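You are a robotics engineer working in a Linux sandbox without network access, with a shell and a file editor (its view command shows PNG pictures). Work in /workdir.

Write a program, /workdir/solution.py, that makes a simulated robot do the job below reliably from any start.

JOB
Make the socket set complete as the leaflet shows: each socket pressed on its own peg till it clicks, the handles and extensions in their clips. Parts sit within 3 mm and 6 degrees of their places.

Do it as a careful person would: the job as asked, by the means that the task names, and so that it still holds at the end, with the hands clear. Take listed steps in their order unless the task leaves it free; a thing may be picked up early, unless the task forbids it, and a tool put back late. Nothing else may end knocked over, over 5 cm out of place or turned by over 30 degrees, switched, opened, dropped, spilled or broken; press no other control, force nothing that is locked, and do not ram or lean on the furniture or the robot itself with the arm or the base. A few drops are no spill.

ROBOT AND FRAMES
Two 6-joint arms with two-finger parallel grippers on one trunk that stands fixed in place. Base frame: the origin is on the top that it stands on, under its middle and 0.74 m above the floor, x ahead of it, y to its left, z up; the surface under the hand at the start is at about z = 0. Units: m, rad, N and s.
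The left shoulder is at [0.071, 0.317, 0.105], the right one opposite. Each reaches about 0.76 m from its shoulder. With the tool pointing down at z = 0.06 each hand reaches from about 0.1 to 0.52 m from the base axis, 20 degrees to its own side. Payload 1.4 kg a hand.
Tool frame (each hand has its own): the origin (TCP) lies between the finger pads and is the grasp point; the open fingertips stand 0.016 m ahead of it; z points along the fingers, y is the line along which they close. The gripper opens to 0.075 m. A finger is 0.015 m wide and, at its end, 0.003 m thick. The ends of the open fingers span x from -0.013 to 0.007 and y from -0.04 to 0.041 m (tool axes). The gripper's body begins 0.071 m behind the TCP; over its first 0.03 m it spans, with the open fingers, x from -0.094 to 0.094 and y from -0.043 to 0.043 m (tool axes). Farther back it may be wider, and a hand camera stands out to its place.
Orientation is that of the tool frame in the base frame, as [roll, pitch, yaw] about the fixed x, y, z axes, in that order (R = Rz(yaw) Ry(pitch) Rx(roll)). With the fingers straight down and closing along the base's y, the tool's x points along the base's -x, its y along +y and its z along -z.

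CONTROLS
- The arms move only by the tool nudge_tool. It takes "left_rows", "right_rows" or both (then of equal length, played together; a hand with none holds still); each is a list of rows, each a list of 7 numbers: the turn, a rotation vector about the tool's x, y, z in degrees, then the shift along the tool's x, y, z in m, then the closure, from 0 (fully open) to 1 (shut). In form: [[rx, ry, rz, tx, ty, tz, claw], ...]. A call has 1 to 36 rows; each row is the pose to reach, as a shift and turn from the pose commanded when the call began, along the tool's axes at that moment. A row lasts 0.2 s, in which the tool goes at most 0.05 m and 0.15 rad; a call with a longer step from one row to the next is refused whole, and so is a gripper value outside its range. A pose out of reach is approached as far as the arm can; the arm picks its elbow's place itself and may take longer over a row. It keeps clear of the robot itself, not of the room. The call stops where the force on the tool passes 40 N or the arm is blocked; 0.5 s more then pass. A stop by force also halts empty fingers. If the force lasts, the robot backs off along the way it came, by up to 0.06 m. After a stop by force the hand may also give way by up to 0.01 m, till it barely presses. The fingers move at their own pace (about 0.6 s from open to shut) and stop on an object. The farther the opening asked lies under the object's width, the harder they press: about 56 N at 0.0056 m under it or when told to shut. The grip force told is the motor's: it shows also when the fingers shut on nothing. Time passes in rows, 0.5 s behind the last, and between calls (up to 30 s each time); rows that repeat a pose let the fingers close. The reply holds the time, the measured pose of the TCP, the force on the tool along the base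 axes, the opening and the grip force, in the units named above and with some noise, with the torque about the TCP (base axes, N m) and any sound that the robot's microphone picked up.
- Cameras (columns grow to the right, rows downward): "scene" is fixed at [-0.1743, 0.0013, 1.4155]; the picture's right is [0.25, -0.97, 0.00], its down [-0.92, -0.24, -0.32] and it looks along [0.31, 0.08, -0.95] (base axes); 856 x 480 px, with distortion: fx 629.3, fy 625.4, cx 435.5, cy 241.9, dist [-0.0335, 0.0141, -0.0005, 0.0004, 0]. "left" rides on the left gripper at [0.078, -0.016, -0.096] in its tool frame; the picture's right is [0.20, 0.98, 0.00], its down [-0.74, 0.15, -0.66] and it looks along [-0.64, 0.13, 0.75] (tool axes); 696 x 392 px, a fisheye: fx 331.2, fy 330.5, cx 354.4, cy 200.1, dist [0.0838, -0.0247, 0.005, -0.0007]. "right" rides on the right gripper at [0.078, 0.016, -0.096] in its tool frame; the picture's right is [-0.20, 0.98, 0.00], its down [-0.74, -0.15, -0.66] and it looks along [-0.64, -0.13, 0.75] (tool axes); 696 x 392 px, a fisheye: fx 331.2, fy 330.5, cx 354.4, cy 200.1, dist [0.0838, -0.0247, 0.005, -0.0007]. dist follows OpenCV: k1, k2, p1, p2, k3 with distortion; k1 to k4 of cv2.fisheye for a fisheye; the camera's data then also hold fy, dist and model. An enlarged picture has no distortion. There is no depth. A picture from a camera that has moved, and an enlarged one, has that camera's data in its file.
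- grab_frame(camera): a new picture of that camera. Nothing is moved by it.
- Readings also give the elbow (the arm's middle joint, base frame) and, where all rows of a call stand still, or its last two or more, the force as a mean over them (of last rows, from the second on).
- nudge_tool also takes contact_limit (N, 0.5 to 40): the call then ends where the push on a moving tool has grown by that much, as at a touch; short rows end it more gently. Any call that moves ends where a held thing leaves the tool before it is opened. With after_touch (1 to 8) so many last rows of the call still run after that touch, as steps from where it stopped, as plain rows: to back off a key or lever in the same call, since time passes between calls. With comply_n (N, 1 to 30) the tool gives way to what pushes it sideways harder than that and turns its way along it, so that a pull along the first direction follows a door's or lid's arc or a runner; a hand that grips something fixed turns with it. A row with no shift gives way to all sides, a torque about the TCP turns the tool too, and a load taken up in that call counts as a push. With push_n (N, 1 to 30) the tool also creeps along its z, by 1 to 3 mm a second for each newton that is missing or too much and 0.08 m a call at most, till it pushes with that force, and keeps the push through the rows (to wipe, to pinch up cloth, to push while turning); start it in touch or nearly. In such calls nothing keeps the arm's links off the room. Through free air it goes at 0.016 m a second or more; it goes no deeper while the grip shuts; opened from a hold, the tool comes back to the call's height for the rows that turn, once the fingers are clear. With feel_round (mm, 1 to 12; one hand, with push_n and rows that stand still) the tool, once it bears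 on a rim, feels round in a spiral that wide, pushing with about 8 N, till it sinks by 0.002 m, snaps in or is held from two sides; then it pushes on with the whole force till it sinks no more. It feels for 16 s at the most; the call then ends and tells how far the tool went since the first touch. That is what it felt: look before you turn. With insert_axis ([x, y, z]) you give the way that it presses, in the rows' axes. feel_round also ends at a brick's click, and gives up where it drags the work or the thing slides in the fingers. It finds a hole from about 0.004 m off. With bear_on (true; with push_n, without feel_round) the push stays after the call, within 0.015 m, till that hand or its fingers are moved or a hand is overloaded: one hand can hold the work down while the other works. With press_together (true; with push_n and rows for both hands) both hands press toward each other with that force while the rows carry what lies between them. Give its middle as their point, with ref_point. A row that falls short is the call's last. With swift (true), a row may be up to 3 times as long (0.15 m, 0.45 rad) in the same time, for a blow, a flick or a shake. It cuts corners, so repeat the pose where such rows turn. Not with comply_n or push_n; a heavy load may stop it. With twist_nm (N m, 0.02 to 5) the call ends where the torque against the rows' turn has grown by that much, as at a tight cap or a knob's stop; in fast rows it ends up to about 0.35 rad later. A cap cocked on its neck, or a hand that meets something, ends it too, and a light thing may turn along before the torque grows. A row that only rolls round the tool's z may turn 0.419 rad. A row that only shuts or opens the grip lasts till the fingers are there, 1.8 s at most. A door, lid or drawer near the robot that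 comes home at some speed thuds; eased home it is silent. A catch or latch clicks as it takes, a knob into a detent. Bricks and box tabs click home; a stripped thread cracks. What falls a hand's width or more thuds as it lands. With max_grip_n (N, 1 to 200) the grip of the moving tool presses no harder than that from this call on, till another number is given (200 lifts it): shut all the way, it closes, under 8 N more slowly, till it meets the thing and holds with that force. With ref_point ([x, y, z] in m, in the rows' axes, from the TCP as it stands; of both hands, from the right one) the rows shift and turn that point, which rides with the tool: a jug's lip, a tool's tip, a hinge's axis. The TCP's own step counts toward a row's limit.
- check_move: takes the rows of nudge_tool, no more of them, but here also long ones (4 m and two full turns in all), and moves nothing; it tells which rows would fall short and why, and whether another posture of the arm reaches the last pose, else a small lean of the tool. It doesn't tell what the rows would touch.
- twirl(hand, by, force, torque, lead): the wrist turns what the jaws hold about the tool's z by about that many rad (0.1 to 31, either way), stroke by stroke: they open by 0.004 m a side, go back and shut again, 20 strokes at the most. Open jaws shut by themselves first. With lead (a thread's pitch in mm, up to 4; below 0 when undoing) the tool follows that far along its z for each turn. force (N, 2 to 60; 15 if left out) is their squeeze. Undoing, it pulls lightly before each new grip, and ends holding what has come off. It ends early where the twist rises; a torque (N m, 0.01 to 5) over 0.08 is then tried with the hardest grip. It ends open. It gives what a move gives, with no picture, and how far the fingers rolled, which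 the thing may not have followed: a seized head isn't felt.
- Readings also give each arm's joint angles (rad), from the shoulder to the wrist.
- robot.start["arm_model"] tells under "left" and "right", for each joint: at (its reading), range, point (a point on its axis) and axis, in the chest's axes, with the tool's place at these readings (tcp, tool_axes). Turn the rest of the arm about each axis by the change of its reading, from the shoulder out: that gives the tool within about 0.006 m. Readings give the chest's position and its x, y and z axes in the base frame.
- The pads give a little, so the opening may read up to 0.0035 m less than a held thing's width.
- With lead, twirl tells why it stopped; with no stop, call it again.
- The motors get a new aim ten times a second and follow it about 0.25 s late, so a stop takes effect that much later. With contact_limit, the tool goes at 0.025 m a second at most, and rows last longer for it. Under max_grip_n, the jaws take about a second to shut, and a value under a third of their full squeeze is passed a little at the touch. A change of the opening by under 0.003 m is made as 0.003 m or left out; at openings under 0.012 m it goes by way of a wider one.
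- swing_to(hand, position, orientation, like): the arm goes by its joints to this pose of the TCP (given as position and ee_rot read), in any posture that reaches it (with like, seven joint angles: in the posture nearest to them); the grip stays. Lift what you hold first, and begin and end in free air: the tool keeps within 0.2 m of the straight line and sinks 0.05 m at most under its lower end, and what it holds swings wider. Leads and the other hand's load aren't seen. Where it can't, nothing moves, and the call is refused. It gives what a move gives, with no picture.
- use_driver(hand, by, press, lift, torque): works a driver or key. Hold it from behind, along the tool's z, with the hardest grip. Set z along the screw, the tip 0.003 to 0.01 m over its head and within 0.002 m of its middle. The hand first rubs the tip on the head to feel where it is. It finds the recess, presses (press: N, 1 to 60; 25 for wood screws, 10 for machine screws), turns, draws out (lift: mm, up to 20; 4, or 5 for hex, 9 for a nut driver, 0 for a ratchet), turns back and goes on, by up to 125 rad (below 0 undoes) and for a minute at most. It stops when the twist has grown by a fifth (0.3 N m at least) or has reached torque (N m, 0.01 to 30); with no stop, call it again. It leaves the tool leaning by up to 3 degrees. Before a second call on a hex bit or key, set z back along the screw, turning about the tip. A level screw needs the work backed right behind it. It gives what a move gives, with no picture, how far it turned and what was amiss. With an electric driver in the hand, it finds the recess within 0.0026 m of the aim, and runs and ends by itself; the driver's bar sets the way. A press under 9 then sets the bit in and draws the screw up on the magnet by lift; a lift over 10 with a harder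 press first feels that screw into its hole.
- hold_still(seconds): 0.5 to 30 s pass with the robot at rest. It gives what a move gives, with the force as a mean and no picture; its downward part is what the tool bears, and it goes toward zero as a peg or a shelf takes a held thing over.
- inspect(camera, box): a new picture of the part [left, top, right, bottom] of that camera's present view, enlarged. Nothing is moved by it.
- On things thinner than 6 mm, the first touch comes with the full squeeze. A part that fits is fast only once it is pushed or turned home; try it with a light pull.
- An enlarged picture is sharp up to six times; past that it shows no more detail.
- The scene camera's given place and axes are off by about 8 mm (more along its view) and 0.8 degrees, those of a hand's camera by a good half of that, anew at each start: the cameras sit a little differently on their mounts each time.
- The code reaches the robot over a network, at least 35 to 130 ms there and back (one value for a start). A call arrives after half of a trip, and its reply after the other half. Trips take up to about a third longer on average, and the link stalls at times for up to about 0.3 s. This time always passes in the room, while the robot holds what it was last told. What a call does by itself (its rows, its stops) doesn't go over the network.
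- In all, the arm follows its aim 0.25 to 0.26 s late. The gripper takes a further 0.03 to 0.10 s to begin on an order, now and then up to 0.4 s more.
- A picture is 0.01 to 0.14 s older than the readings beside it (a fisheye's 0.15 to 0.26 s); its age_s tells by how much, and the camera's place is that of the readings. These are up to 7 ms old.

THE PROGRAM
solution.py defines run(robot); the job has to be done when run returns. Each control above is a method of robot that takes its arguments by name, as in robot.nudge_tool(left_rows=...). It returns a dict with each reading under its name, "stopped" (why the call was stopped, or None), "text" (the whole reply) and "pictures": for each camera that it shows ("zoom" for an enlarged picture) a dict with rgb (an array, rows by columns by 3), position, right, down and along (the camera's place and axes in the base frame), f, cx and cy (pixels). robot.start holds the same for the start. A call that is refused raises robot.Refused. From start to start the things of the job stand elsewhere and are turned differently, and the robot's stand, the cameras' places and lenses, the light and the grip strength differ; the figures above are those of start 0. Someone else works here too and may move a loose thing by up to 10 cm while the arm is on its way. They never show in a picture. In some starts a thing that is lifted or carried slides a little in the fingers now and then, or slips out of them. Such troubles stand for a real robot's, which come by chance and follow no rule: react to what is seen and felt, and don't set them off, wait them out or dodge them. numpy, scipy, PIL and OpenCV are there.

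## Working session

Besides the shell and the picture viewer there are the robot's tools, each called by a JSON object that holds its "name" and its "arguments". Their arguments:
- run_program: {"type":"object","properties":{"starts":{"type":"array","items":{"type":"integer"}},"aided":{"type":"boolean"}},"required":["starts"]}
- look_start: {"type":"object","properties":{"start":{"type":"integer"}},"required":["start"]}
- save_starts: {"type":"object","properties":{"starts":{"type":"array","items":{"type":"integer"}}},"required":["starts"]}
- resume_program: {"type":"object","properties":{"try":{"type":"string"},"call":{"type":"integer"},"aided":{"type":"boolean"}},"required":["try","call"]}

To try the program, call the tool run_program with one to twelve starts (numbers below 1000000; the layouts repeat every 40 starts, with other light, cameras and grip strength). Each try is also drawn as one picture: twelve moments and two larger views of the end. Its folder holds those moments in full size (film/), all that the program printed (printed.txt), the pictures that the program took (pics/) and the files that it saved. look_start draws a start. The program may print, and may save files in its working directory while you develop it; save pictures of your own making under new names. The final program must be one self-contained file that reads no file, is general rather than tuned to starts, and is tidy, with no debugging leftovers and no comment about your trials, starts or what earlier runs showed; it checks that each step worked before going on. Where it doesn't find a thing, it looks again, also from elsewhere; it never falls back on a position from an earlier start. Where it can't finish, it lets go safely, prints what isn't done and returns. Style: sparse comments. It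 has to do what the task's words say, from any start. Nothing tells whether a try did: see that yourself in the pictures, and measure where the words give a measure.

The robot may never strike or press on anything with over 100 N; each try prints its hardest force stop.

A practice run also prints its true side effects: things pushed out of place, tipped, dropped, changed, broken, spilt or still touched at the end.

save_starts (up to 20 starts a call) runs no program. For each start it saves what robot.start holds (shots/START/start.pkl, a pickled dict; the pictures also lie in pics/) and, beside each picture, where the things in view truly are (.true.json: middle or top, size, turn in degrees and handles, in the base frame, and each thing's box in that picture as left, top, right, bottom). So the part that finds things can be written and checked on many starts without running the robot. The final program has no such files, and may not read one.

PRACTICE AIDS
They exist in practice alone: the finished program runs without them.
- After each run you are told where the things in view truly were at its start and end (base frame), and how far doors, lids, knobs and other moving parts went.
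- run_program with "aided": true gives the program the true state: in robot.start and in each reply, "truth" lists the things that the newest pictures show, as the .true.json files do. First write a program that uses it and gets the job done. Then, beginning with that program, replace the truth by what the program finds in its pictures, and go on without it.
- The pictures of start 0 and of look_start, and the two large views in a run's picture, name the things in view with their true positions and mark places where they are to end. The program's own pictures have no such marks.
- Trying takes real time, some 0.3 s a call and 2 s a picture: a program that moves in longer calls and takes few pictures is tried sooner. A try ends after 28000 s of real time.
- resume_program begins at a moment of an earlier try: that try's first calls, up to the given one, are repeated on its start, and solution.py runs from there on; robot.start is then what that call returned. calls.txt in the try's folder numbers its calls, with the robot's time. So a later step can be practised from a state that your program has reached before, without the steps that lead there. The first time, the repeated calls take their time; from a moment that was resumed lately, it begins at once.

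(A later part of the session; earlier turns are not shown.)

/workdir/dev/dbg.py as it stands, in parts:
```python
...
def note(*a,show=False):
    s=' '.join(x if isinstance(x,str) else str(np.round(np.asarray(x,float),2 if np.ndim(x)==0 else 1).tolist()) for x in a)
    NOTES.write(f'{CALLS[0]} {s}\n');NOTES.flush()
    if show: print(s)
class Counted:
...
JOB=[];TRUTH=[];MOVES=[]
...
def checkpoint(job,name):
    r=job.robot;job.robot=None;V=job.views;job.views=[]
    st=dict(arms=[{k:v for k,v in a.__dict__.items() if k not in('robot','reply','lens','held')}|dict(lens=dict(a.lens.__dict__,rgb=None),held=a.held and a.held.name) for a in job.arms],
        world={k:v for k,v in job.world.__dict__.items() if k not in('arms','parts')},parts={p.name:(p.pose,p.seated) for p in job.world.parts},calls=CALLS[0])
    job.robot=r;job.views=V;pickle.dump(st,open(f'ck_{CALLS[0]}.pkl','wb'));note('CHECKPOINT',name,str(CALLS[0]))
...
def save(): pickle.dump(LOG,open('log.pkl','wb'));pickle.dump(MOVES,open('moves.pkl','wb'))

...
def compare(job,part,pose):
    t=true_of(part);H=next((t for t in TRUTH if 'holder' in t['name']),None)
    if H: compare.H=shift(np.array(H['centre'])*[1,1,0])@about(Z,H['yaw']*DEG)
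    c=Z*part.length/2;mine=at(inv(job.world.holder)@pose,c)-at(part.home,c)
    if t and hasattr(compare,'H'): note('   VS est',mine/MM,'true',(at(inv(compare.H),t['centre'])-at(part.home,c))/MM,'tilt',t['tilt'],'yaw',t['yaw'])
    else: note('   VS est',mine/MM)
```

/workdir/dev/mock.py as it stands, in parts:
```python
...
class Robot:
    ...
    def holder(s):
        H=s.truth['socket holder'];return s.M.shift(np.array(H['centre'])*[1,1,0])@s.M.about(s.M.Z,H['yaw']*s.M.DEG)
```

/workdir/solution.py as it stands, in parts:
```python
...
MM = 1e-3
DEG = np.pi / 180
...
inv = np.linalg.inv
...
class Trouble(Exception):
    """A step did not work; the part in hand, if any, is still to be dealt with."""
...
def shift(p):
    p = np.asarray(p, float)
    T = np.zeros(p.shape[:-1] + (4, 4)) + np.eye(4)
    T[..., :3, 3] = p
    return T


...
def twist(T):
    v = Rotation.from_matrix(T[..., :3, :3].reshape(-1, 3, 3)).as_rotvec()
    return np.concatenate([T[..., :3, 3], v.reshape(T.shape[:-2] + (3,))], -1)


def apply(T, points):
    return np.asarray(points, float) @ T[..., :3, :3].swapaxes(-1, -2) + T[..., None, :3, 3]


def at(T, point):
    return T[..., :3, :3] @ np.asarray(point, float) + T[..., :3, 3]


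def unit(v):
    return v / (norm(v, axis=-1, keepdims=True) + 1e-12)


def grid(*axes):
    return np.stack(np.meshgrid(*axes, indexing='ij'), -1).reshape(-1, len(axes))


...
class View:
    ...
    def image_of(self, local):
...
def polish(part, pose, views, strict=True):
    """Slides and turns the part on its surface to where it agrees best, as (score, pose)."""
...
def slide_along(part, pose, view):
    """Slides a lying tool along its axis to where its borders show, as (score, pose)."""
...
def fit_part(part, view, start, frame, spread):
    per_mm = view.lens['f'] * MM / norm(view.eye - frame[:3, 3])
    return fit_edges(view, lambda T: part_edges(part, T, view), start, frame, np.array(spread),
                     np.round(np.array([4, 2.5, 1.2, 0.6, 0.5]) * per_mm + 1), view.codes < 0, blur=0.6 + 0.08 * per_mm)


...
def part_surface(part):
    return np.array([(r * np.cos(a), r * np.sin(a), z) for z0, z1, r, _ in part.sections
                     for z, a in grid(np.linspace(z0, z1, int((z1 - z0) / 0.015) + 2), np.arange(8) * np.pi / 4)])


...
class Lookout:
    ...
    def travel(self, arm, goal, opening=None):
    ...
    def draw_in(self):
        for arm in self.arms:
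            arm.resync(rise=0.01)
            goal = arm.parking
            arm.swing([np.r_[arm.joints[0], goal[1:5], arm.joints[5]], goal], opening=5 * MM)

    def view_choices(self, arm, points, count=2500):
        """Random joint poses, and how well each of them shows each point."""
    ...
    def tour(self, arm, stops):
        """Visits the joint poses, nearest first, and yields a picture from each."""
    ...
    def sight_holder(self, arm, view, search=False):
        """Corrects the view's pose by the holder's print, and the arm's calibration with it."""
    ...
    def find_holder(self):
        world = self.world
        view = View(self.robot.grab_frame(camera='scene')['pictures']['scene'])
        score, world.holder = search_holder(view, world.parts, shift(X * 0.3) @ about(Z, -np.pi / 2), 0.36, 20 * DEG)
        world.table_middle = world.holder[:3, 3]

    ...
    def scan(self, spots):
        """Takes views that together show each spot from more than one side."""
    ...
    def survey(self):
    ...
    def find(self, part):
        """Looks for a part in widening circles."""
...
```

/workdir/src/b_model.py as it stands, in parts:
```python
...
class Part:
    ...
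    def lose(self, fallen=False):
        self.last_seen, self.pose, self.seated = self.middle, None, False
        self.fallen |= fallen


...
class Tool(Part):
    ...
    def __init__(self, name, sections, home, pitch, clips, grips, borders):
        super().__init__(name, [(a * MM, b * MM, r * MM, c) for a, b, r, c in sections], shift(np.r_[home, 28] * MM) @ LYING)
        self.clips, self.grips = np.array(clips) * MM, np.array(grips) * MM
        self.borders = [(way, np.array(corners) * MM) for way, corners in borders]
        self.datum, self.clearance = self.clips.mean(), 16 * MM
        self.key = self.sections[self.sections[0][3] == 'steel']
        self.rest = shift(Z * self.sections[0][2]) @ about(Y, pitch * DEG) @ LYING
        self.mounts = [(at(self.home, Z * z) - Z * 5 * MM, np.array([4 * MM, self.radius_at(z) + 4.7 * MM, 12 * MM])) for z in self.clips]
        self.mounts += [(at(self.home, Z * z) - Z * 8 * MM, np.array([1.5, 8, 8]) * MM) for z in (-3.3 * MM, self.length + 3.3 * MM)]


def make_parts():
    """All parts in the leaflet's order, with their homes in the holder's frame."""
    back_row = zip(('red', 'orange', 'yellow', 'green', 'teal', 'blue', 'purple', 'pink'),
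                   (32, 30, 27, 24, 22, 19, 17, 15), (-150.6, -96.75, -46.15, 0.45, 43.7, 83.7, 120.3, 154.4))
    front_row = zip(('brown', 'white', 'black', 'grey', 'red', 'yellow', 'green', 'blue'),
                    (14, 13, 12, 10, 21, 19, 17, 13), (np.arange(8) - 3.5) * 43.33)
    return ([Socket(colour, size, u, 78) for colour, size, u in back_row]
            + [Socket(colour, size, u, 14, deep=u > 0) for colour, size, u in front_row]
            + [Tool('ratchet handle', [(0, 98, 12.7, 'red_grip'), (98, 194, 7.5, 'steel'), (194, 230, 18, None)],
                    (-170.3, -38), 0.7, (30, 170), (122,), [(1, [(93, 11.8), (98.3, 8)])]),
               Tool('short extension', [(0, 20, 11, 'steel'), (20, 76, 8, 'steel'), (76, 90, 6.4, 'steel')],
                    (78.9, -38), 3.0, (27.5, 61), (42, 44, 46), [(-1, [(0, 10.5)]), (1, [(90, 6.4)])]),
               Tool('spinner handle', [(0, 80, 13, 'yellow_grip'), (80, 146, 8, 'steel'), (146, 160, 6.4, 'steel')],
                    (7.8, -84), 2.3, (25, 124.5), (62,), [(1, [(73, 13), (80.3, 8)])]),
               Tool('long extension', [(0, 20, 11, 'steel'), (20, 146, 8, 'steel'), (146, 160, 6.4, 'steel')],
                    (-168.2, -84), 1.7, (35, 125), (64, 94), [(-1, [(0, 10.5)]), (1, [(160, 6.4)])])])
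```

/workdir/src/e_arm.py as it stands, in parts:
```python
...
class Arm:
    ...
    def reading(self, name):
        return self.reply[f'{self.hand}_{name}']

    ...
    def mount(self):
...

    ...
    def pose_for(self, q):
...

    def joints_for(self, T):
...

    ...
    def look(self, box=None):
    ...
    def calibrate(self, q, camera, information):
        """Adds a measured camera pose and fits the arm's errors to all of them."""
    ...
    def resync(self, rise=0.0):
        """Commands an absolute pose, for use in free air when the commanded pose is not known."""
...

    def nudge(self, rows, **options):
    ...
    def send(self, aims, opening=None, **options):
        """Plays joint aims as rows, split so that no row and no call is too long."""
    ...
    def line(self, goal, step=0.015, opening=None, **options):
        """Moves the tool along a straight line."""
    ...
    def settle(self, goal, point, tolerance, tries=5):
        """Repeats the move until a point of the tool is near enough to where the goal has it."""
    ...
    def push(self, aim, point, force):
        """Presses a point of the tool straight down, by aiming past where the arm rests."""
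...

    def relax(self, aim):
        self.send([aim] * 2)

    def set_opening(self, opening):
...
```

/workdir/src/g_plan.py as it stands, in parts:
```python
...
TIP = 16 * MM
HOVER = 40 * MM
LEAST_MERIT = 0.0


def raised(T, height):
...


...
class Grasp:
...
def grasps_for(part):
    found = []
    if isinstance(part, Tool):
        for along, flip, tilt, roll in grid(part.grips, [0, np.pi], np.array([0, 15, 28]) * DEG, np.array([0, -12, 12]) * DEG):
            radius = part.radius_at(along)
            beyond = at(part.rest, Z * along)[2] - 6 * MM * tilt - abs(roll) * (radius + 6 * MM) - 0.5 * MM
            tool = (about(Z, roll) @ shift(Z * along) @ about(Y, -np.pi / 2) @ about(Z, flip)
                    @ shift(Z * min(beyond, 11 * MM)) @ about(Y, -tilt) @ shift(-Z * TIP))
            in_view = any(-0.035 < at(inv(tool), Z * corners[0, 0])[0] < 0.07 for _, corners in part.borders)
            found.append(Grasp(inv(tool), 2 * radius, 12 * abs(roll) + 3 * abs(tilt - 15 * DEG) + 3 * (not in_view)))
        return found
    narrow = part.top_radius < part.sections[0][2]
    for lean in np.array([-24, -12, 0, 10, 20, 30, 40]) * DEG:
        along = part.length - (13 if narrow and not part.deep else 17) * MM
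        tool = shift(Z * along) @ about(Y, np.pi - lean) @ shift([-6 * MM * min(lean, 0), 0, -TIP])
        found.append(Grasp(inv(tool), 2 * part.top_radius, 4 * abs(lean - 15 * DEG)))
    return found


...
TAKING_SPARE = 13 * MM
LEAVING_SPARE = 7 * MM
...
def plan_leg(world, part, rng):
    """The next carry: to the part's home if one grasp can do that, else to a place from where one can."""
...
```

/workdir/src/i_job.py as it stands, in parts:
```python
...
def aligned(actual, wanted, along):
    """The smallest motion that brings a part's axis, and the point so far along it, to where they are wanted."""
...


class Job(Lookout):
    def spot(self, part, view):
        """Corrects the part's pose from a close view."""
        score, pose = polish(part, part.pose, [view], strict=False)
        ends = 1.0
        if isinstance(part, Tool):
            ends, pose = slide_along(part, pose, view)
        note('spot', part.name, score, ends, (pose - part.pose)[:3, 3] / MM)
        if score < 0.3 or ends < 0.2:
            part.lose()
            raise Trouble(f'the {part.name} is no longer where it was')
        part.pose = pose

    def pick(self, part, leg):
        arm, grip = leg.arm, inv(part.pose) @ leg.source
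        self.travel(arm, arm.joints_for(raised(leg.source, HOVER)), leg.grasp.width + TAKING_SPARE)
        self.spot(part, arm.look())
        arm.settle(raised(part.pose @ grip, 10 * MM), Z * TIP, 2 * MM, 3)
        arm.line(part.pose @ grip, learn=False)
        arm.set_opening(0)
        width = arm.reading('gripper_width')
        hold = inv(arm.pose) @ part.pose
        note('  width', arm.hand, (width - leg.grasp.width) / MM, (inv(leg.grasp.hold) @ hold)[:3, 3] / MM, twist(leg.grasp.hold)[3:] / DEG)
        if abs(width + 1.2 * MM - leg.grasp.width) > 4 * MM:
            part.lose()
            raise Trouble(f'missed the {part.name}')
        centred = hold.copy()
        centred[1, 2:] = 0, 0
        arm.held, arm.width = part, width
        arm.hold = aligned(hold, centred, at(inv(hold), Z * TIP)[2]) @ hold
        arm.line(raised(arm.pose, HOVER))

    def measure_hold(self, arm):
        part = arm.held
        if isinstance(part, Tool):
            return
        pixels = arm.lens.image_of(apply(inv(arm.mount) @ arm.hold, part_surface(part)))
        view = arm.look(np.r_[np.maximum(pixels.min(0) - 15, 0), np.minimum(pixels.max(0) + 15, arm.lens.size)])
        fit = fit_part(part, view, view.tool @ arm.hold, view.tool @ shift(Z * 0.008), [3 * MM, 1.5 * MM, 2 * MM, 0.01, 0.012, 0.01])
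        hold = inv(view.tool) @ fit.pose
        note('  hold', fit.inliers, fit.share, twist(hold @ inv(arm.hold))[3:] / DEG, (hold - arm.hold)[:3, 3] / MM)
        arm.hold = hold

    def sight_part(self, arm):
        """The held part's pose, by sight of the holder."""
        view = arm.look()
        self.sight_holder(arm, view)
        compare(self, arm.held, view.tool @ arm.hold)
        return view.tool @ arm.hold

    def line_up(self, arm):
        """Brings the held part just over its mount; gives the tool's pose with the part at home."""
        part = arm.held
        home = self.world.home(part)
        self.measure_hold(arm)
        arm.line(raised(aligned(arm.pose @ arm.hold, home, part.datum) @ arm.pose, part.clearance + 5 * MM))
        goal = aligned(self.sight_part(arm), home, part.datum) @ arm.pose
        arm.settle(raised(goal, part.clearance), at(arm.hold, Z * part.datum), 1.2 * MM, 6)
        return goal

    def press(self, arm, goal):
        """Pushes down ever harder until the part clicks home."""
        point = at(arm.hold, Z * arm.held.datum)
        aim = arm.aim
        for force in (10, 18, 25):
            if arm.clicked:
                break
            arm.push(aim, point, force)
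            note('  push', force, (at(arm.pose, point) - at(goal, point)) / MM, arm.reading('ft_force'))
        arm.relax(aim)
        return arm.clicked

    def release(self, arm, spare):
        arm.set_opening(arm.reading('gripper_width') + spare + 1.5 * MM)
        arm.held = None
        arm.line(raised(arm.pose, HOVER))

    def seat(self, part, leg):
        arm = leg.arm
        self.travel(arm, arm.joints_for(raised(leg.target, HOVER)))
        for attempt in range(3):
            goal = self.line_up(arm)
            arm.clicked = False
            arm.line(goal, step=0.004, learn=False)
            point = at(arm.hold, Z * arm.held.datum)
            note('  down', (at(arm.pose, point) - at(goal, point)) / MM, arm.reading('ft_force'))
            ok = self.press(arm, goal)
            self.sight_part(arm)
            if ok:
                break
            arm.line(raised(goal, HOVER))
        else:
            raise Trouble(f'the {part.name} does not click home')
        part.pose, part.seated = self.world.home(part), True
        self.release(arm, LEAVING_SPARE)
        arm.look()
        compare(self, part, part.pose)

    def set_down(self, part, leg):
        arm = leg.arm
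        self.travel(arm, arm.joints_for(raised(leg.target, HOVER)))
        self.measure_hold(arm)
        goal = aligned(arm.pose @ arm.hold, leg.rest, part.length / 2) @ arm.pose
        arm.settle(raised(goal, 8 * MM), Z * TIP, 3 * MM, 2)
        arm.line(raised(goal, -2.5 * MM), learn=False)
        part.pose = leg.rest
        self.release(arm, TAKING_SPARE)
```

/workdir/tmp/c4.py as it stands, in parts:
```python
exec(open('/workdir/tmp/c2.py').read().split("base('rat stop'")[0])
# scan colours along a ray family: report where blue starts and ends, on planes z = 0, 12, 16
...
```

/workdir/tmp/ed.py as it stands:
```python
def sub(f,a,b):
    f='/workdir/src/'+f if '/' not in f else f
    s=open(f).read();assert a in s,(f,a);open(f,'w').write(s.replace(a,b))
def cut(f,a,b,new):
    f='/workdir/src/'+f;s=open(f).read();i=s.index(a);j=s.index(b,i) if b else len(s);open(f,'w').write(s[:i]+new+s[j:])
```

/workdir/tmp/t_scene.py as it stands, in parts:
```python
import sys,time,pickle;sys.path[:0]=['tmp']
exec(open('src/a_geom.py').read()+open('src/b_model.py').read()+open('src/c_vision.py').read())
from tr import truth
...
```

```bash
cd /workdir && cat runs/030_start73/notes.txt | grep -v ' in \[\|holder' | cut -c1-200 | head -90; tail -30 runs/030_start73/printed.txt | cut -c1-200
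```

```text
116 spot ratchet handle 0.78 0.77 [2.3, -2.5, 0.0]
119   width left -0.6 [-0.7, -0.1, 0.2] [109.6, 0.0, -142.8]
123    VS est [2.6, 0.5, 22.9] true [0.8, 0.6, 31.0] tilt 0.0 yaw -86.0
125   down [0.2, -0.8, 0.9] [-0.1, 0.7, -2.0]
126   push 10.0 [0.2, -0.3, 0.3] [1.8, -0.6, 15.4]
127   push 18.0 [-0.5, 1.9, -3.0] [1.0, 1.2, 25.3]
128   push 25.0 [-3.0, 2.1, -5.8] [1.1, 2.0, 30.4]
130    VS est [1.2, -0.9, -2.9] true [-0.4, -2.3, 7.0] tilt 13.0 yaw -85.0
133    VS est [-1.1, 1.0, 21.4] true [-3.2, -0.0, 31.0] tilt 13.0 yaw -84.0
135   down [1.2, -1.6, 2.8] [-0.5, -0.2, 1.3]
136   push 10.0 [1.3, -0.2, -1.7] [0.7, -2.3, 12.4]
137   push 18.0 [1.1, 1.0, -2.8] [-1.0, 0.6, 22.2]
138   push 25.0 [-1.6, 2.4, -5.7] [1.2, 0.4, 29.9]
140    VS est [1.1, -0.1, -3.1] true [-0.3, -1.3, 7.0] tilt 15.0 yaw -85.0
143    VS est [0.7, -1.2, 22.5] true [-0.4, -2.3, 33.0] tilt 14.0 yaw -84.0
145   down [-1.1, -0.3, -1.7] [-0.9, -0.6, -0.6]
146   push 10.0 [-0.8, 0.4, -3.1] [0.1, -1.5, 16.4]
147   push 18.0 [-2.8, 1.1, -5.9] [0.8, 0.9, 24.4]
148   push 25.0 [-3.1, 3.1, -7.0] [1.0, -0.3, 33.0]
150    VS est [1.2, -0.2, -3.3] true [-0.3, -1.3, 7.0] tilt 15.0 yaw -85.0
151 the ratchet handle does not click home
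156 CHECKPOINT ratchet handle 156
160 spot short extension 0.86 0.83 [0.7, 2.3, 0.0]
163   width right -1.2 [-0.4, -1.2, 0.6] [0.0, 105.0, 0.0]
167    VS est [1.8, -3.2, 21.7] true [2.2, -1.1, 25.0] tilt 10.0 yaw -85.0
169   down [-0.8, -0.7, 0.7] [-0.9, -0.1, 2.1]
170   push 10.0 [-1.0, -1.1, -1.1] [-1.4, 0.4, 16.4]
171   push 18.0 [-1.6, -2.7, -6.6] [-1.3, 3.2, 26.5]
172   push 25.0 [-1.8, -3.2, -8.6] [-0.1, 1.9, 36.0]
174    VS est [-0.8, -0.3, -2.0] true [0.4, 1.0, 3.0] tilt 15.0 yaw -86.0
177    VS est [1.0, -0.3, 19.4] true [2.3, 0.9, 24.0] tilt 14.0 yaw -84.0
179   down [-0.5, 0.0, 2.2] [0.0, -0.5, 1.6]
180   push 10.0 [-0.5, 1.0, -2.5] [1.8, 0.5, 16.0]
181   push 18.0 [-1.3, -2.5, -7.4] [0.6, 1.9, 25.3]
182   push 25.0 [-1.6, -3.1, -8.7] [1.4, 3.1, 35.3]
184    VS est [-0.7, -0.5, -2.2] true [0.4, 1.0, 3.0] tilt 15.0 yaw -86.0
187    VS est [0.8, -0.1, 21.3] true [1.4, 1.9, 26.0] tilt 15.0 yaw -85.0
189   down [-0.3, 1.2, 1.0] [0.9, 0.0, 2.9]
190   push 10.0 [-0.8, -0.8, -3.1] [1.8, 2.0, 16.2]
191   push 18.0 [-1.8, -3.0, -7.6] [1.1, 0.7, 26.1]
192   push 25.0 [-2.3, -3.4, -9.1] [0.8, 1.7, 35.4]
194    VS est [-0.6, -0.9, -2.4] true [0.3, 0.0, 3.0] tilt 15.0 yaw -86.0
195 the short extension does not click home
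200 CHECKPOINT short extension 200
204 spot spinner handle 0.81 0.75 [-0.1, 0.1, 0.0]
208   width left -1.5 [1.2, -0.4, -0.4] [127.3, 0.0, -127.3]
212    VS est [0.6, -1.1, 23.2] true [-2.8, 0.3, 25.0] tilt 16.0 yaw -85.0
219   down [-0.4, -2.8, 1.5] [0.6, -0.5, 1.6]
220   push 10.0 [-0.2, -1.9, 0.1] [2.4, -2.7, 17.5]
221   push 18.0 [-1.1, 0.1, -1.7] [2.0, -3.3, 27.3]
222   push 25.0 [-2.2, 0.9, -5.1] [0.7, -1.8, 32.4]
224    VS est [3.6, 0.1, 1.1] true [-0.8, 0.1, 3.0] tilt 16.0 yaw -86.0
227    VS est [2.7, -0.8, 19.8] true [-0.9, -0.9, 21.0] tilt 16.0 yaw -85.0
230   down [0.6, -3.6, 1.2] [-1.3, -1.9, 2.8]
231   push 10.0 [-0.2, -2.2, 0.8] [-0.4, -2.1, 17.4]
232   push 18.0 [0.4, 0.3, -0.7] [-1.0, -1.7, 26.5]
233   push 25.0 [-0.2, 1.4, -4.3] [-0.6, -5.5, 34.5]
235    VS est [3.6, 0.8, 1.9] true [-0.7, 1.1, 3.0] tilt 16.0 yaw -85.0
238    VS est [-0.1, -0.5, 20.0] true [-3.8, 0.4, 20.0] tilt 16.0 yaw -86.0
240   down [0.7, -3.4, 2.4] [0.3, -1.1, 3.6]
241   push 10.0 [0.1, -2.8, 1.4] [1.7, -3.2, 17.4]
242   push 18.0 [0.4, 0.2, -0.2] [2.3, -5.2, 26.4]
243   push 25.0 [0.0, 1.2, -3.6] [1.2, -5.7, 34.2]
245    VS est [3.7, 0.4, 2.3] true [-0.8, 0.1, 3.0] tilt 16.0 yaw -84.0
246 the spinner handle does not click home
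251 CHECKPOINT spinner handle 251
255 spot long extension 0.83 0.71 [-0.0, 0.6, 0.1]
258   width right -1.0 [2.1, -0.1, -1.4] [109.6, 0.0, -142.8]
267 spot long extension 0.84 0.15 [-0.3, -5.1, 0.1]
267 the long extension is no longer where it was
283   identify long extension [8.9, 7.2]
285 spot long extension 0.84 0.15 [-1.1, -3.6, 0.0]
285 the long extension is no longer where it was
285 CHECKPOINT long extension 285
real 124.6441719532013
```

View /workdir/runs/030_start73/film.png

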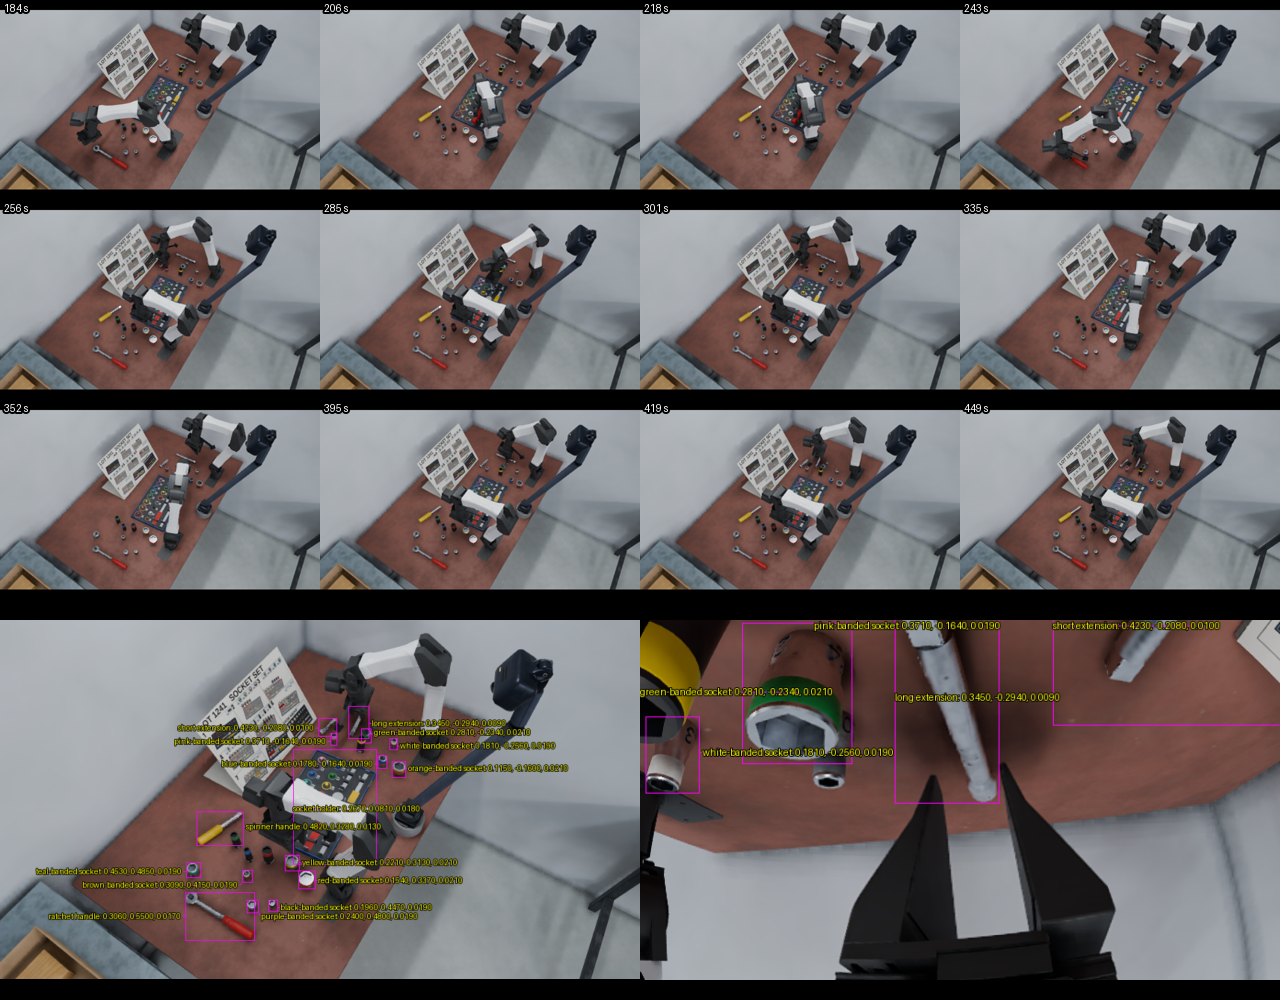

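```bash
cd /workdir && cat > tmp/e1.py <<'EOF'
import sys;sys.path[:0]=['/workdir/tmp']
from ed import *
sub('b_model.py',"np.r_[home, 28]","np.r_[home, 30.5]")
sub('b_model.py',"at(self.home, Z * z) - Z * 5 * MM,","at(self.home, Z * z) - Z * 7.5 * MM,")
sub('b_model.py',"at(self.home, Z * z) - Z * 8 * MM,","at(self.home, Z * z) - Z * 10.5 * MM,")
sub('b_model.py',"self.clips.mean(), 16 * MM","self.clips.mean(), 14 * MM")
sub('b_model.py',"(35, 125), (64, 94)","(35, 125), (54, 64, 94, 106)")
sub('g_plan.py',"LEAST_MERIT = 0.0\n","HOVER_EYE = np.array([0.078, 0, -0.136])\n")
sub('g_plan.py',"""            in_view = any(-0.035 < at(inv(tool), Z * corners[0, 0])[0] < 0.07 for _, corners in part.borders)
            found.append(Grasp(inv(tool), 2 * radius, 12 * abs(roll) + 3 * abs(tilt - 15 * DEG) + 3 * (not in_view)))
""","""            sights = unit(apply(inv(tool), [Z * corners[0, 0] for _, corners in part.borders]) - HOVER_EYE)
            steepness = ((1 - (sights @ tool[2, :3]) ** 2) ** 2 * (sights[:, 0] < -0.2)).max()
            found.append(Grasp(inv(tool), 2 * radius, 12 * abs(roll) + 3 * abs(tilt - 10 * DEG) + 5 * (1 - steepness)))
""")
cut('i_job.py',"class Job(Lookout):",None,'''class Job(Lookout):
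    def spot(self, part, view):
        """Corrects the part's pose from a close view."""
        score, pose = polish(part, part.pose, [view], strict=False)
        ends = 0
        if isinstance(part, Tool):
            ends, slid = slide_along(part, pose, view)
            pose = slid if ends > 0.25 else pose
        note('spot', part.name, score, ends, (pose - part.pose)[:3, 3] / MM)
        if score < 0.3:
            part.lose()
            raise Trouble(f'the {part.name} is no longer where it was')
        part.pose = pose

    def pick(self, part, leg):
        arm, grip = leg.arm, inv(part.pose) @ leg.source
        self.travel(arm, arm.joints_for(raised(leg.source, HOVER)), leg.grasp.width + TAKING_SPARE)
        self.spot(part, arm.look())
        compare(self, part, part.pose)
        arm.settle(raised(part.pose @ grip, 10 * MM), Z * TIP, 2 * MM, 3)
        arm.line(part.pose @ grip, learn=False)
        arm.set_opening(0)
        width = arm.reading('gripper_width')
        hold = inv(arm.pose) @ part.pose
        note('  width', arm.hand, (width - leg.grasp.width) / MM, (inv(leg.grasp.hold) @ hold)[:3, 3] / MM, twist(leg.grasp.hold)[3:] / DEG)
        if abs(width + 1.2 * MM - leg.grasp.width) > 4 * MM:
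            arm.set_opening(leg.grasp.width + TAKING_SPARE)
            part.lose(fallen=True)
            raise Trouble(f'missed the {part.name}')
        centred = hold.copy()
        centred[1, 2:] = 0, 0
        arm.held, arm.width = part, width
        arm.hold = aligned(hold, centred, at(inv(hold), Z * TIP)[2]) @ hold
        arm.line(raised(arm.pose, HOVER))

    def measure_hold(self, arm):
        part = arm.held
        if isinstance(part, Tool):
            return
        pixels = arm.lens.image_of(apply(inv(arm.mount) @ arm.hold, part_surface(part)))
        view = arm.look(np.r_[np.maximum(pixels.min(0) - 15, 0), np.minimum(pixels.max(0) + 15, arm.lens.size)])
        fit = fit_part(part, view, view.tool @ arm.hold, view.tool @ shift(Z * 0.008), [3 * MM, 1.5 * MM, 2 * MM, 0.01, 0.012, 0.01])
        hold = inv(view.tool) @ fit.pose
        note('  hold', fit.inliers, fit.share, twist(hold @ inv(arm.hold))[3:] / DEG, (hold - arm.hold)[:3, 3] / MM)
        arm.hold = hold

    def sight_part(self, arm):
        """The held part's pose, by sight of the holder."""
        view = arm.look()
        self.sight_holder(arm, view)
        compare(self, arm.held, view.tool @ arm.hold)
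        return view.tool @ arm.hold

    def lower(self, arm):
        """Lines the held part up over its mount and lowers it; gives the tool's pose with the part at home."""
        part = arm.held
        home = self.world.home(part)
        self.measure_hold(arm)
        arm.line(raised(aligned(arm.pose @ arm.hold, home, part.datum) @ arm.pose, part.clearance + 5 * MM))
        goal = aligned(self.sight_part(arm), home, part.datum) @ arm.pose
        arm.settle(raised(goal, part.clearance), at(arm.hold, Z * part.datum), 1.2 * MM, 6)
        arm.clicked = False
        arm.line(goal, step=0.004, learn=False)
        note('  down', (at(arm.pose @ arm.hold, Z * part.datum) - at(goal @ arm.hold, Z * part.datum)) / MM, arm.reading('ft_force'))
        return goal

    def press(self, arm, goal):
        """Pushes the held socket down ever harder, until it clicks."""
        foot, aim = arm.hold[:3, 3], arm.aim
        for force in (10, 18, 25):
            if arm.clicked:
                break
            arm.push(aim, foot, force)
            note('  push', force, (at(arm.pose, foot) - at(goal, foot)) / MM, arm.reading('ft_force'))
            if not arm.clicked and (at(arm.pose, foot) - at(goal, foot))[2] > 7 * MM:
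                arm.feel_round(24)
                return
        arm.send([aim] * 2)

    def release(self, arm, spare):
        arm.set_opening(arm.reading('gripper_width') + spare + 1.5 * MM)
        arm.held = None
        arm.line(raised(arm.pose, HOVER))

    def seat_socket(self, arm):
        part = arm.held
        for _ in range(3):
            goal = self.lower(arm)
            self.press(arm, goal)
            if arm.clicked:
                part.pose, part.seated = self.world.home(part), True
                self.release(arm, LEAVING_SPARE)
                arm.look()
                compare(self, part, part.pose)
                return
            arm.line(raised(goal, HOVER))
        raise Trouble(f'the {part.name} does not click home')

    def seat_tool(self, arm):
        part = arm.held
        self.lower(arm)
        aim = arm.aim
        arm.push(aim, at(arm.hold, Z * part.datum), 7)
        arm.send([aim] * 2)
        part.pose = self.world.home(part)
        self.release(arm, LEAVING_SPARE)
        self.check_tool(arm, part)

    def check_tool(self, arm, part):
        """Looks from the side whether a tool lies level between its end stops."""
        home = self.world.home(part)
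        axis = apply(home, np.outer(np.linspace(-0.01, part.length + 0.01, 7), Z))
        joints, quality = self.view_choices(arm, axis)
        sight = unit(at(arm.pose_for(joints), arm.mount[:3, 3]) - axis[3])
        merit = quality.min(1) + quality.mean(1) - abs(sight @ home[:3, 2]) - 2 * abs(sight[:, 2] - 0.75)
        view = next(self.tour(arm, [joints[merit.argmax()]]))
        self.sight_holder(arm, view)
        compare(self, part, part.pose)
        part.seated = True

    def set_down(self, arm, rest):
        part = arm.held
        self.measure_hold(arm)
        goal = aligned(arm.pose @ arm.hold, rest, part.length / 2) @ arm.pose
        arm.settle(raised(goal, 8 * MM), Z * TIP, 3 * MM, 2)
        arm.line(raised(goal, -2.5 * MM), learn=False)
        part.pose = rest
        self.release(arm, TAKING_SPARE)

    def carry(self, part, leg):
        """Takes the part one leg further, or else back to where it was."""
        arm = leg.arm
        try:
            self.pick(part, leg)
            self.travel(arm, arm.joints_for(raised(leg.target, HOVER)))
            if leg.rest is not None:
                self.set_down(arm, leg.rest)
            elif isinstance(part, Socket):
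                self.seat_socket(arm)
            else:
                self.seat_tool(arm)
        finally:
            self.rise(arm)
            if arm.held:
                self.travel(arm, arm.joints_for(raised(leg.source, HOVER)))
                self.set_down(arm, part.pose)

    def rise(self, arm):
        """Lifts a hand that has been stopped low down."""
        if not arm.aim_known:
            arm.resync()
        height = arm.pose[2, 3]
        if height < 0.05:
            arm.line(raised(arm.pose, 0.07 - height))

    def put_home(self, part, tries):
        for attempt in range(tries):
            if part.seated:
                return
            try:
                if part.pose is None:
                    self.find(part)
                leg = plan_leg(self.world, part, self.rng)
                note('LEG', part.name, leg.arm.hand, leg.merit, 'home' if leg.rest is None else 'rest')
                self.carry(part, leg)
            except Trouble as trouble:
                note('TROUBLE', str(trouble), show=True)
''')
sub('e_arm.py','''    def relax(self, aim):
        self.send([aim] * 2)
''','''    def feel_round(self, force):
        """Feels round for the hole under the held part, and pushes it in."""
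        self.nudge([[0, 0, 0, 0, 0, 0, 1]] * 10, push_n=force, feel_round=4, insert_axis=(-self.pose[2, :3]).tolist())
        self.resync()
''')
EOF
python tmp/e1.py; cat > dev/x1.py <<'EOF'
def run(robot):
    t=time.time();robot=Counted(robot)
    try:
        job=Job(robot);JOB[:]=[job];w=job.world
        job.draw_in();job.find_holder()
        for a in job.arms: job.calibrate(a)
        job.survey();checkpoint(job,'survey')
        for part in w.parts:
            job.put_home(part,6);checkpoint(job,part.name)
        job.scan(apply(w.holder,grid(np.linspace(-.17,.17,12),np.linspace(-.09,.09,7),[0])))
        for a in job.arms: job.travel(a,a.parking)
        print('left:',[p.name for p in w.parts if not p.seated])
    except Exception: print(traceback.format_exc()[-700:])
    save();print('real',time.time()-t,'calls',CALLS[0])
EOF
./mk.sh dev/dbg.py dev/x1.py; grep -n "feel_round" -r dev/x*.py runs/02*/solution.py | head -3 | cut -c1-250
```

```text
runs/020_start73/solution.py:1384:        kw=dict(feel_round=3) if mode==2 else {}
runs/021_start73/solution.py:1396:        kw=dict(feel_round=3) if mode==2 else {}
runs/022_start73/solution.py:1404:        kw=dict(feel_round=3) if mode==2 else {}
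```

{"name": "run_program", "arguments": {"starts": [73], "aided": true}}

```text
start 73: the program ran to its end; ended at 1072 s after 608 calls; force stops 0; side effects: none; picture: runs/031_start73/film.png
truly, at the start (base frame, m): socket holder middle [0.267, 0.081, 0.018], turned -85.0 degrees; ratchet handle middle [0.305, 0.546, 0.017], turned 2.0 degrees; short extension middle [0.426, -0.207, 0.01], turned -97.0 degrees; long extension middle [0.312, -0.335, 0.009], turned 0.0 degrees; spinner handle middle [0.483, 0.327, 0.013], turned -108.0 degrees; red-banded socket middle [0.154, 0.337, 0.021], turned -78.0 degrees; orange-banded socket middle [0.115, -0.16, 0.021], turned 26.0 degrees; yellow-banded socket middle [0.221, 0.313, 0.021], turned 80.0 degrees; green-banded socket middle [0.281, -0.234, 0.021], turned 95.0 degrees; teal-banded socket middle [0.453, 0.485, 0.019], turned -106.0 degrees; blue-banded socket middle [0.178, -0.164, 0.019], turned -95.0 degrees; purple-banded socket middle [0.24, 0.48, 0.019], turned -5.0 degrees; pink-banded socket middle [0.371, -0.164, 0.019], turned 126.0 degrees; brown-banded socket middle [0.309, 0.415, 0.019], turned -20.0 degrees; white-banded socket middle [0.181, -0.256, 0.019], turned -55.0 degrees; black-banded socket middle [0.196, 0.447, 0.019], turned 127.0 degrees
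truly, at the end (base frame, m): socket holder middle [0.267, 0.081, 0.018], turned -85.0 degrees; ratchet handle middle [0.224, 0.134, 0.036], turned -85.0 degrees; short extension middle [0.241, -0.046, 0.031], turned -86.0 degrees; long extension middle [0.175, 0.16, 0.031], turned -84.0 degrees; spinner handle middle [0.192, -0.013, 0.031], turned -85.0 degrees; red-banded socket middle [0.331, 0.238, 0.033], turned -143.0 degrees; orange-banded socket middle [0.336, 0.185, 0.033], turned 42.0 degrees; yellow-banded socket middle [0.271, 0.304, 0.019], turned 49.0 degrees; green-banded socket middle [0.345, 0.087, 0.033], turned 70.0 degrees; teal-banded socket middle [0.349, 0.044, 0.031], turned 177.0 degrees; blue-banded socket middle [0.352, 0.004, 0.031], turned -41.0 degrees; purple-banded socket middle [0.355, -0.032, 0.032], turned -121.0 degrees; pink-banded socket middle [0.359, -0.067, 0.032], turned -178.0 degrees; brown-banded socket middle [0.267, 0.233, 0.031], turned -66.0 degrees; white-banded socket middle [0.271, 0.19, 0.031], turned 24.0 degrees; black-banded socket middle [0.275, 0.147, 0.031], turned 53.0 degrees
TROUBLE something slipped out of the left hand
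TROUBLE no way to carry the yellow socket home
TROUBLE no way to carry the yellow socket home
TROUBLE no way to carry the yellow socket home
TROUBLE no way to carry the yellow socket home
TROUBLE no way to carry the yellow socket home
TROUBLE the white socket is no longer where it was
left: ['yellow socket']
real 535.8679733276367 calls 608
```

View /workdir/runs/031_start73/film.png

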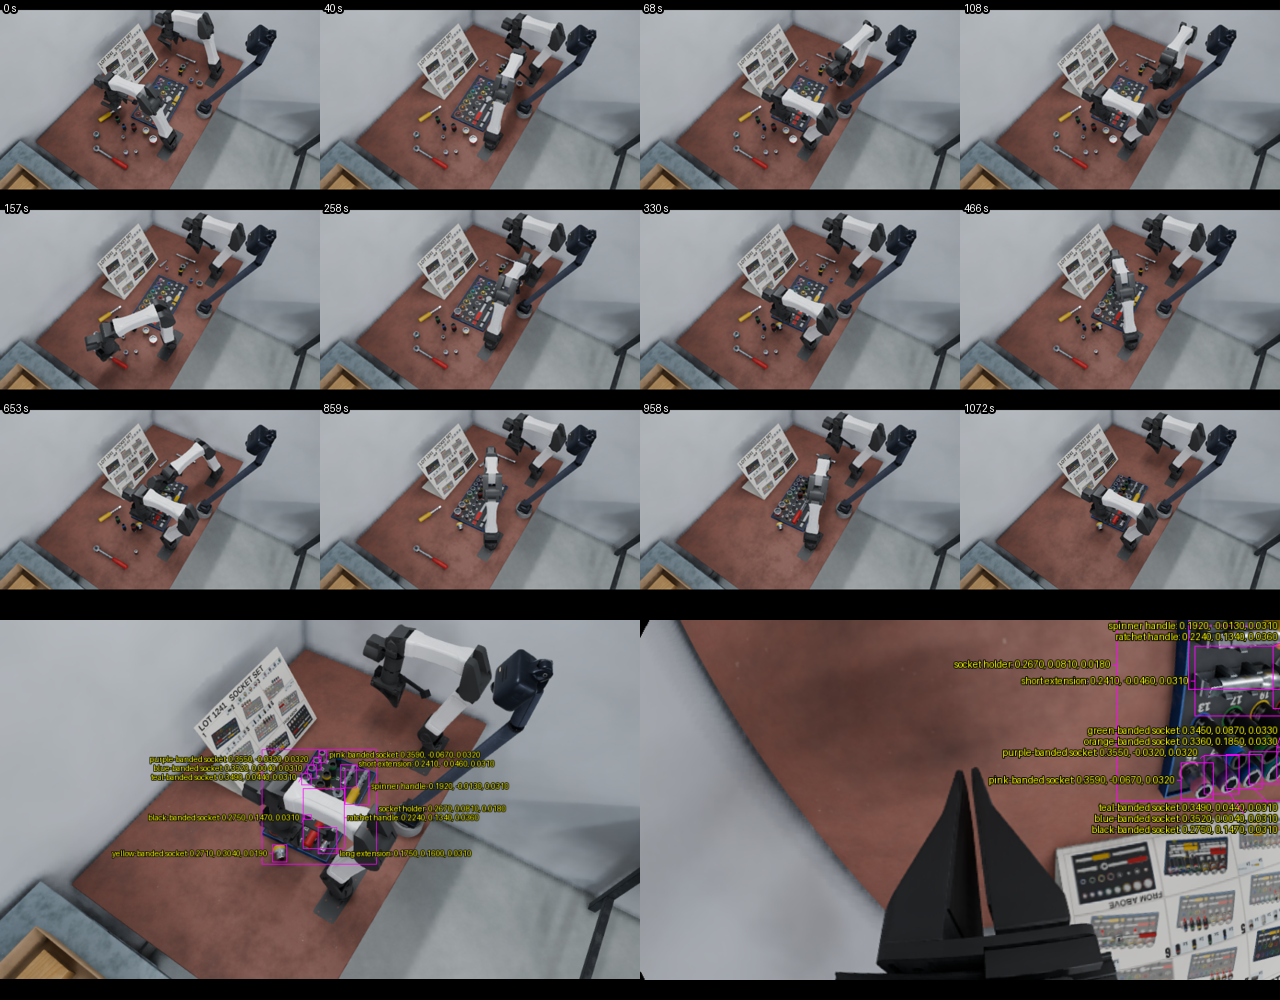

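```bash
cd /workdir && cat runs/031_start73/notes.txt | grep -v ' in \[\|holder\|CHECK\|identify' | cut -c1-130 | sed -n 1,95p
```

```text
111 LEG red socket left 12.86 home
114 spot red socket 0.57 0.0 [3.1, 0.6, 0.0]
114    VS est [-115.2, -164.7, -12.0] true [-114.3, -168.3, -12.0] tilt 0.0 yaw -78.0
117   width left -1.76 [-0.6, -0.5, -0.9] [-0.0, -180.0, -0.0]
120   hold 55.0 0.6 [-0.0, 0.5, 0.0] [-0.7, 0.2, -1.3]
122    VS est [0.8, -0.3, 23.2] true [0.8, -0.6, 23.0] tilt 1.0 yaw -143.0
124   down [-0.3, 1.6, 6.8] [1.0, -1.3, 3.9]
125     TEXT nudge_tool heard: snap
125   push 10.0 [-0.0, 1.3, -0.6] [2.9, -1.5, 14.9]
129    VS est [0.0, 0.0, 0.0] true [-0.2, -0.6, 0.0] tilt 0.0 yaw -143.0
129 LEG orange socket left 12.69 home
131 spot orange socket 0.83 0.0 [0.0, -2.5, 0.0]
131    VS est [325.6, -251.9, -12.0] true [323.6, -250.4, -12.0] tilt 0.0 yaw 26.0
135   width left -1.8 [-0.8, -1.1, -1.2] [-0.0, -150.0, -0.0]
138   hold 80.0 0.75 [0.8, 1.7, -0.5] [0.3, -0.3, 0.4]
140    VS est [0.1, -1.8, 25.7] true [-2.0, -2.1, 28.0] tilt 2.0 yaw 41.0
143   down [0.0, -0.9, 6.0] [-1.0, -0.5, 5.2]
144     TEXT nudge_tool heard: snap
144   push 10.0 [-0.0, -2.6, -0.4] [0.0, 0.5, 17.7]
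148    VS est [0.0, -0.0, 0.0] true [-0.8, -0.2, 1.0] tilt 2.0 yaw 42.0
148 LEG yellow socket left 14.37 home
150 spot yellow socket 0.8 0.0 [0.6, 0.6, 0.0]
150    VS est [-189.5, -102.8, -12.0] true [-189.0, -103.6, -12.0] tilt 0.0 yaw 80.0
154   width left -1.21 [-2.0, 0.4, 2.5] [-0.0, -170.0, -0.0]
155     TEXT nudge_tool stopped in row 5 (left hand): the held thing left the tool; the commanded pose is now the measured one
156 TROUBLE something slipped out of the left hand
169 TROUBLE no way to carry the yellow socket home
169 TROUBLE no way to carry the yellow socket home
169 TROUBLE no way to carry the yellow socket home
169 TROUBLE no way to carry the yellow socket home
169 TROUBLE no way to carry the yellow socket home
169 LEG green socket right 13.02 home
174 spot green socket 0.79 0.0 [1.3, 3.1, 0.0]
174    VS est [312.5, -91.1, -12.0] true [314.6, -91.5, -12.0] tilt 0.0 yaw 95.0
177   width right -1.62 [0.5, 0.6, -0.1] [-0.0, -160.0, -0.0]
180   hold 93.0 0.89 [-0.2, 0.4, 0.1] [1.5, -0.2, -2.3]
182    VS est [0.7, -2.5, 22.8] true [0.3, -0.8, 23.0] tilt 1.0 yaw 71.0
184   down [0.4, -1.4, 8.2] [-0.2, 0.8, 5.2]
185     TEXT nudge_tool heard: snap
185   push 10.0 [-0.3, -0.3, -1.4] [0.8, 2.0, 17.7]
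189    VS est [-0.0, -0.0, 0.0] true [0.4, 0.2, 0.0] tilt 0.0 yaw 70.0
189 LEG teal socket left 14.54 home
193 spot teal socket 0.75 0.0 [0.0, 0.0, 0.0]
193    VS est [-431.4, 146.2, -12.0] true [-430.0, 142.5, -12.0] tilt 0.0 yaw -106.0
196   width left -1.46 [-0.7, 0.3, -2.8] [-0.0, -170.0, -0.0]
199   hold 55.0 0.48 [0.0, 0.9, -0.0] [-0.7, 0.7, 1.1]
201    VS est [1.1, -1.0, 20.2] true [-1.0, -2.4, 25.0] tilt 1.0 yaw 177.0
204   down [1.8, -1.2, 4.4] [5.5, -6.0, 1.6]
205   push 10.0 [2.4, -1.4, 0.0] [3.9, -3.6, 12.7]
206     TEXT nudge_tool heard: snap
206   push 18.0 [2.1, -1.5, -4.0] [3.2, -2.9, 20.6]
210    VS est [0.0, 0.0, 0.0] true [0.3, 0.5, 0.0] tilt 1.0 yaw 177.0
210 LEG blue socket right 14.11 home
214 spot blue socket 0.83 0.0 [1.9, 1.2, 0.0]
214    VS est [151.8, -187.5, -12.0] true [152.6, -188.0, -12.0] tilt 0.0 yaw -95.0
218   width right -1.27 [-0.5, -0.2, -0.3] [-0.0, -160.0, -0.0]
221   hold 90.0 0.87 [0.1, 0.8, -0.0] [1.5, -0.4, -1.8]
223    VS est [-0.5, -1.0, 23.5] true [-0.6, 0.1, 23.0] tilt 1.0 yaw -40.0
226   down [-0.5, 0.3, 6.8] [0.1, 0.8, 6.2]
227     TEXT nudge_tool heard: snap
227   push 10.0 [-1.4, 1.6, -1.7] [1.1, -0.3, 18.0]
231    VS est [0.0, -0.0, 0.0] true [0.4, -0.0, 0.0] tilt 0.0 yaw -41.0
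231 LEG purple socket left 14.16 home
235 spot purple socket 0.78 0.0 [0.7, 0.0, 0.0]
235    VS est [-522.8, -66.8, -12.0] true [-520.1, -70.1, -12.0] tilt 0.0 yaw -5.0
238   width left -1.41 [0.6, -0.0, 1.4] [-0.0, -160.0, -0.0]
241   hold 69.0 0.7 [-0.1, 2.3, 0.0] [0.5, 0.8, 0.6]
243    VS est [-1.3, 1.7, 17.5] true [-4.0, 0.2, 20.0] tilt 2.0 yaw -121.0
247   down [1.1, 1.3, 10.4] [4.2, -2.7, 9.2]
248   push 10.0 [0.9, 1.7, 9.4] [0.5, 2.2, 21.8]
249     TEXT nudge_tool the left tool went since the first touch: [-0.0005, -0.0001, 0.0001]
252   hold 70.0 0.71 [-0.1, 0.6, 0.0] [-0.2, 0.2, 0.7]
254    VS est [0.7, 0.6, 19.3] true [-3.1, -0.9, 21.0] tilt 3.0 yaw -120.0
260   down [-1.0, 3.4, 9.3] [2.5, -2.8, 9.1]
261   push 10.0 [-2.9, 3.7, 8.3] [-1.9, 2.5, 23.2]
262     TEXT nudge_tool the left tool went since the first touch: [-0.0007, -0.0001, 0.0001]
265   hold 70.0 0.71 [0.1, 0.1, -0.0] [0.0, -0.1, 0.1]
267    VS est [0.6, 0.4, 23.0] true [-2.1, -1.0, 25.0] tilt 3.0 yaw -120.0
274   down [1.1, -1.4, 6.1] [1.2, 0.9, 4.1]
275     TEXT nudge_tool heard: snap
275   push 10.0 [2.1, -1.7, -3.0] [-0.4, 1.8, 16.6]
279    VS est [0.0, 0.0, 0.0] true [-0.1, -0.2, 1.0] tilt 3.0 yaw -121.0
279 LEG pink socket right 13.81 home
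283 spot pink socket 0.75 0.0 [3.1, 0.7, 0.0]
283    VS est [99.0, 5.4, -12.0] true [98.7, 4.3, -12.0] tilt 0.0 yaw 126.0
287   width right -1.65 [0.2, -1.1, 2.4] [-0.0, -160.0, -0.0]
290   hold 62.0 0.61 [0.3, 2.1, -0.1] [0.1, -1.3, 1.4]
292    VS est [-0.3, -0.9, 20.5] true [2.0, -0.3, 23.0] tilt 2.0 yaw -178.0
295   down [-0.4, -1.5, 9.5] [2.5, -0.1, 10.2]
296   push 10.0 [-0.0, -1.7, 8.1] [-0.2, -2.9, 23.3]
297     TEXT nudge_tool the right tool went since the first touch: [0.0, 0.0003, 0.0002]
300   hold 71.0 0.68 [-0.1, 0.9, 0.0] [-0.5, 0.1, 1.0]
302    VS est [-1.8, -3.6, 21.8] true [0.7, -3.2, 26.0] tilt 3.0 yaw -179.0
304   down [-1.3, 1.6, 4.9] [-0.2, 0.3, 5.1]
305     TEXT nudge_tool heard: snap
```

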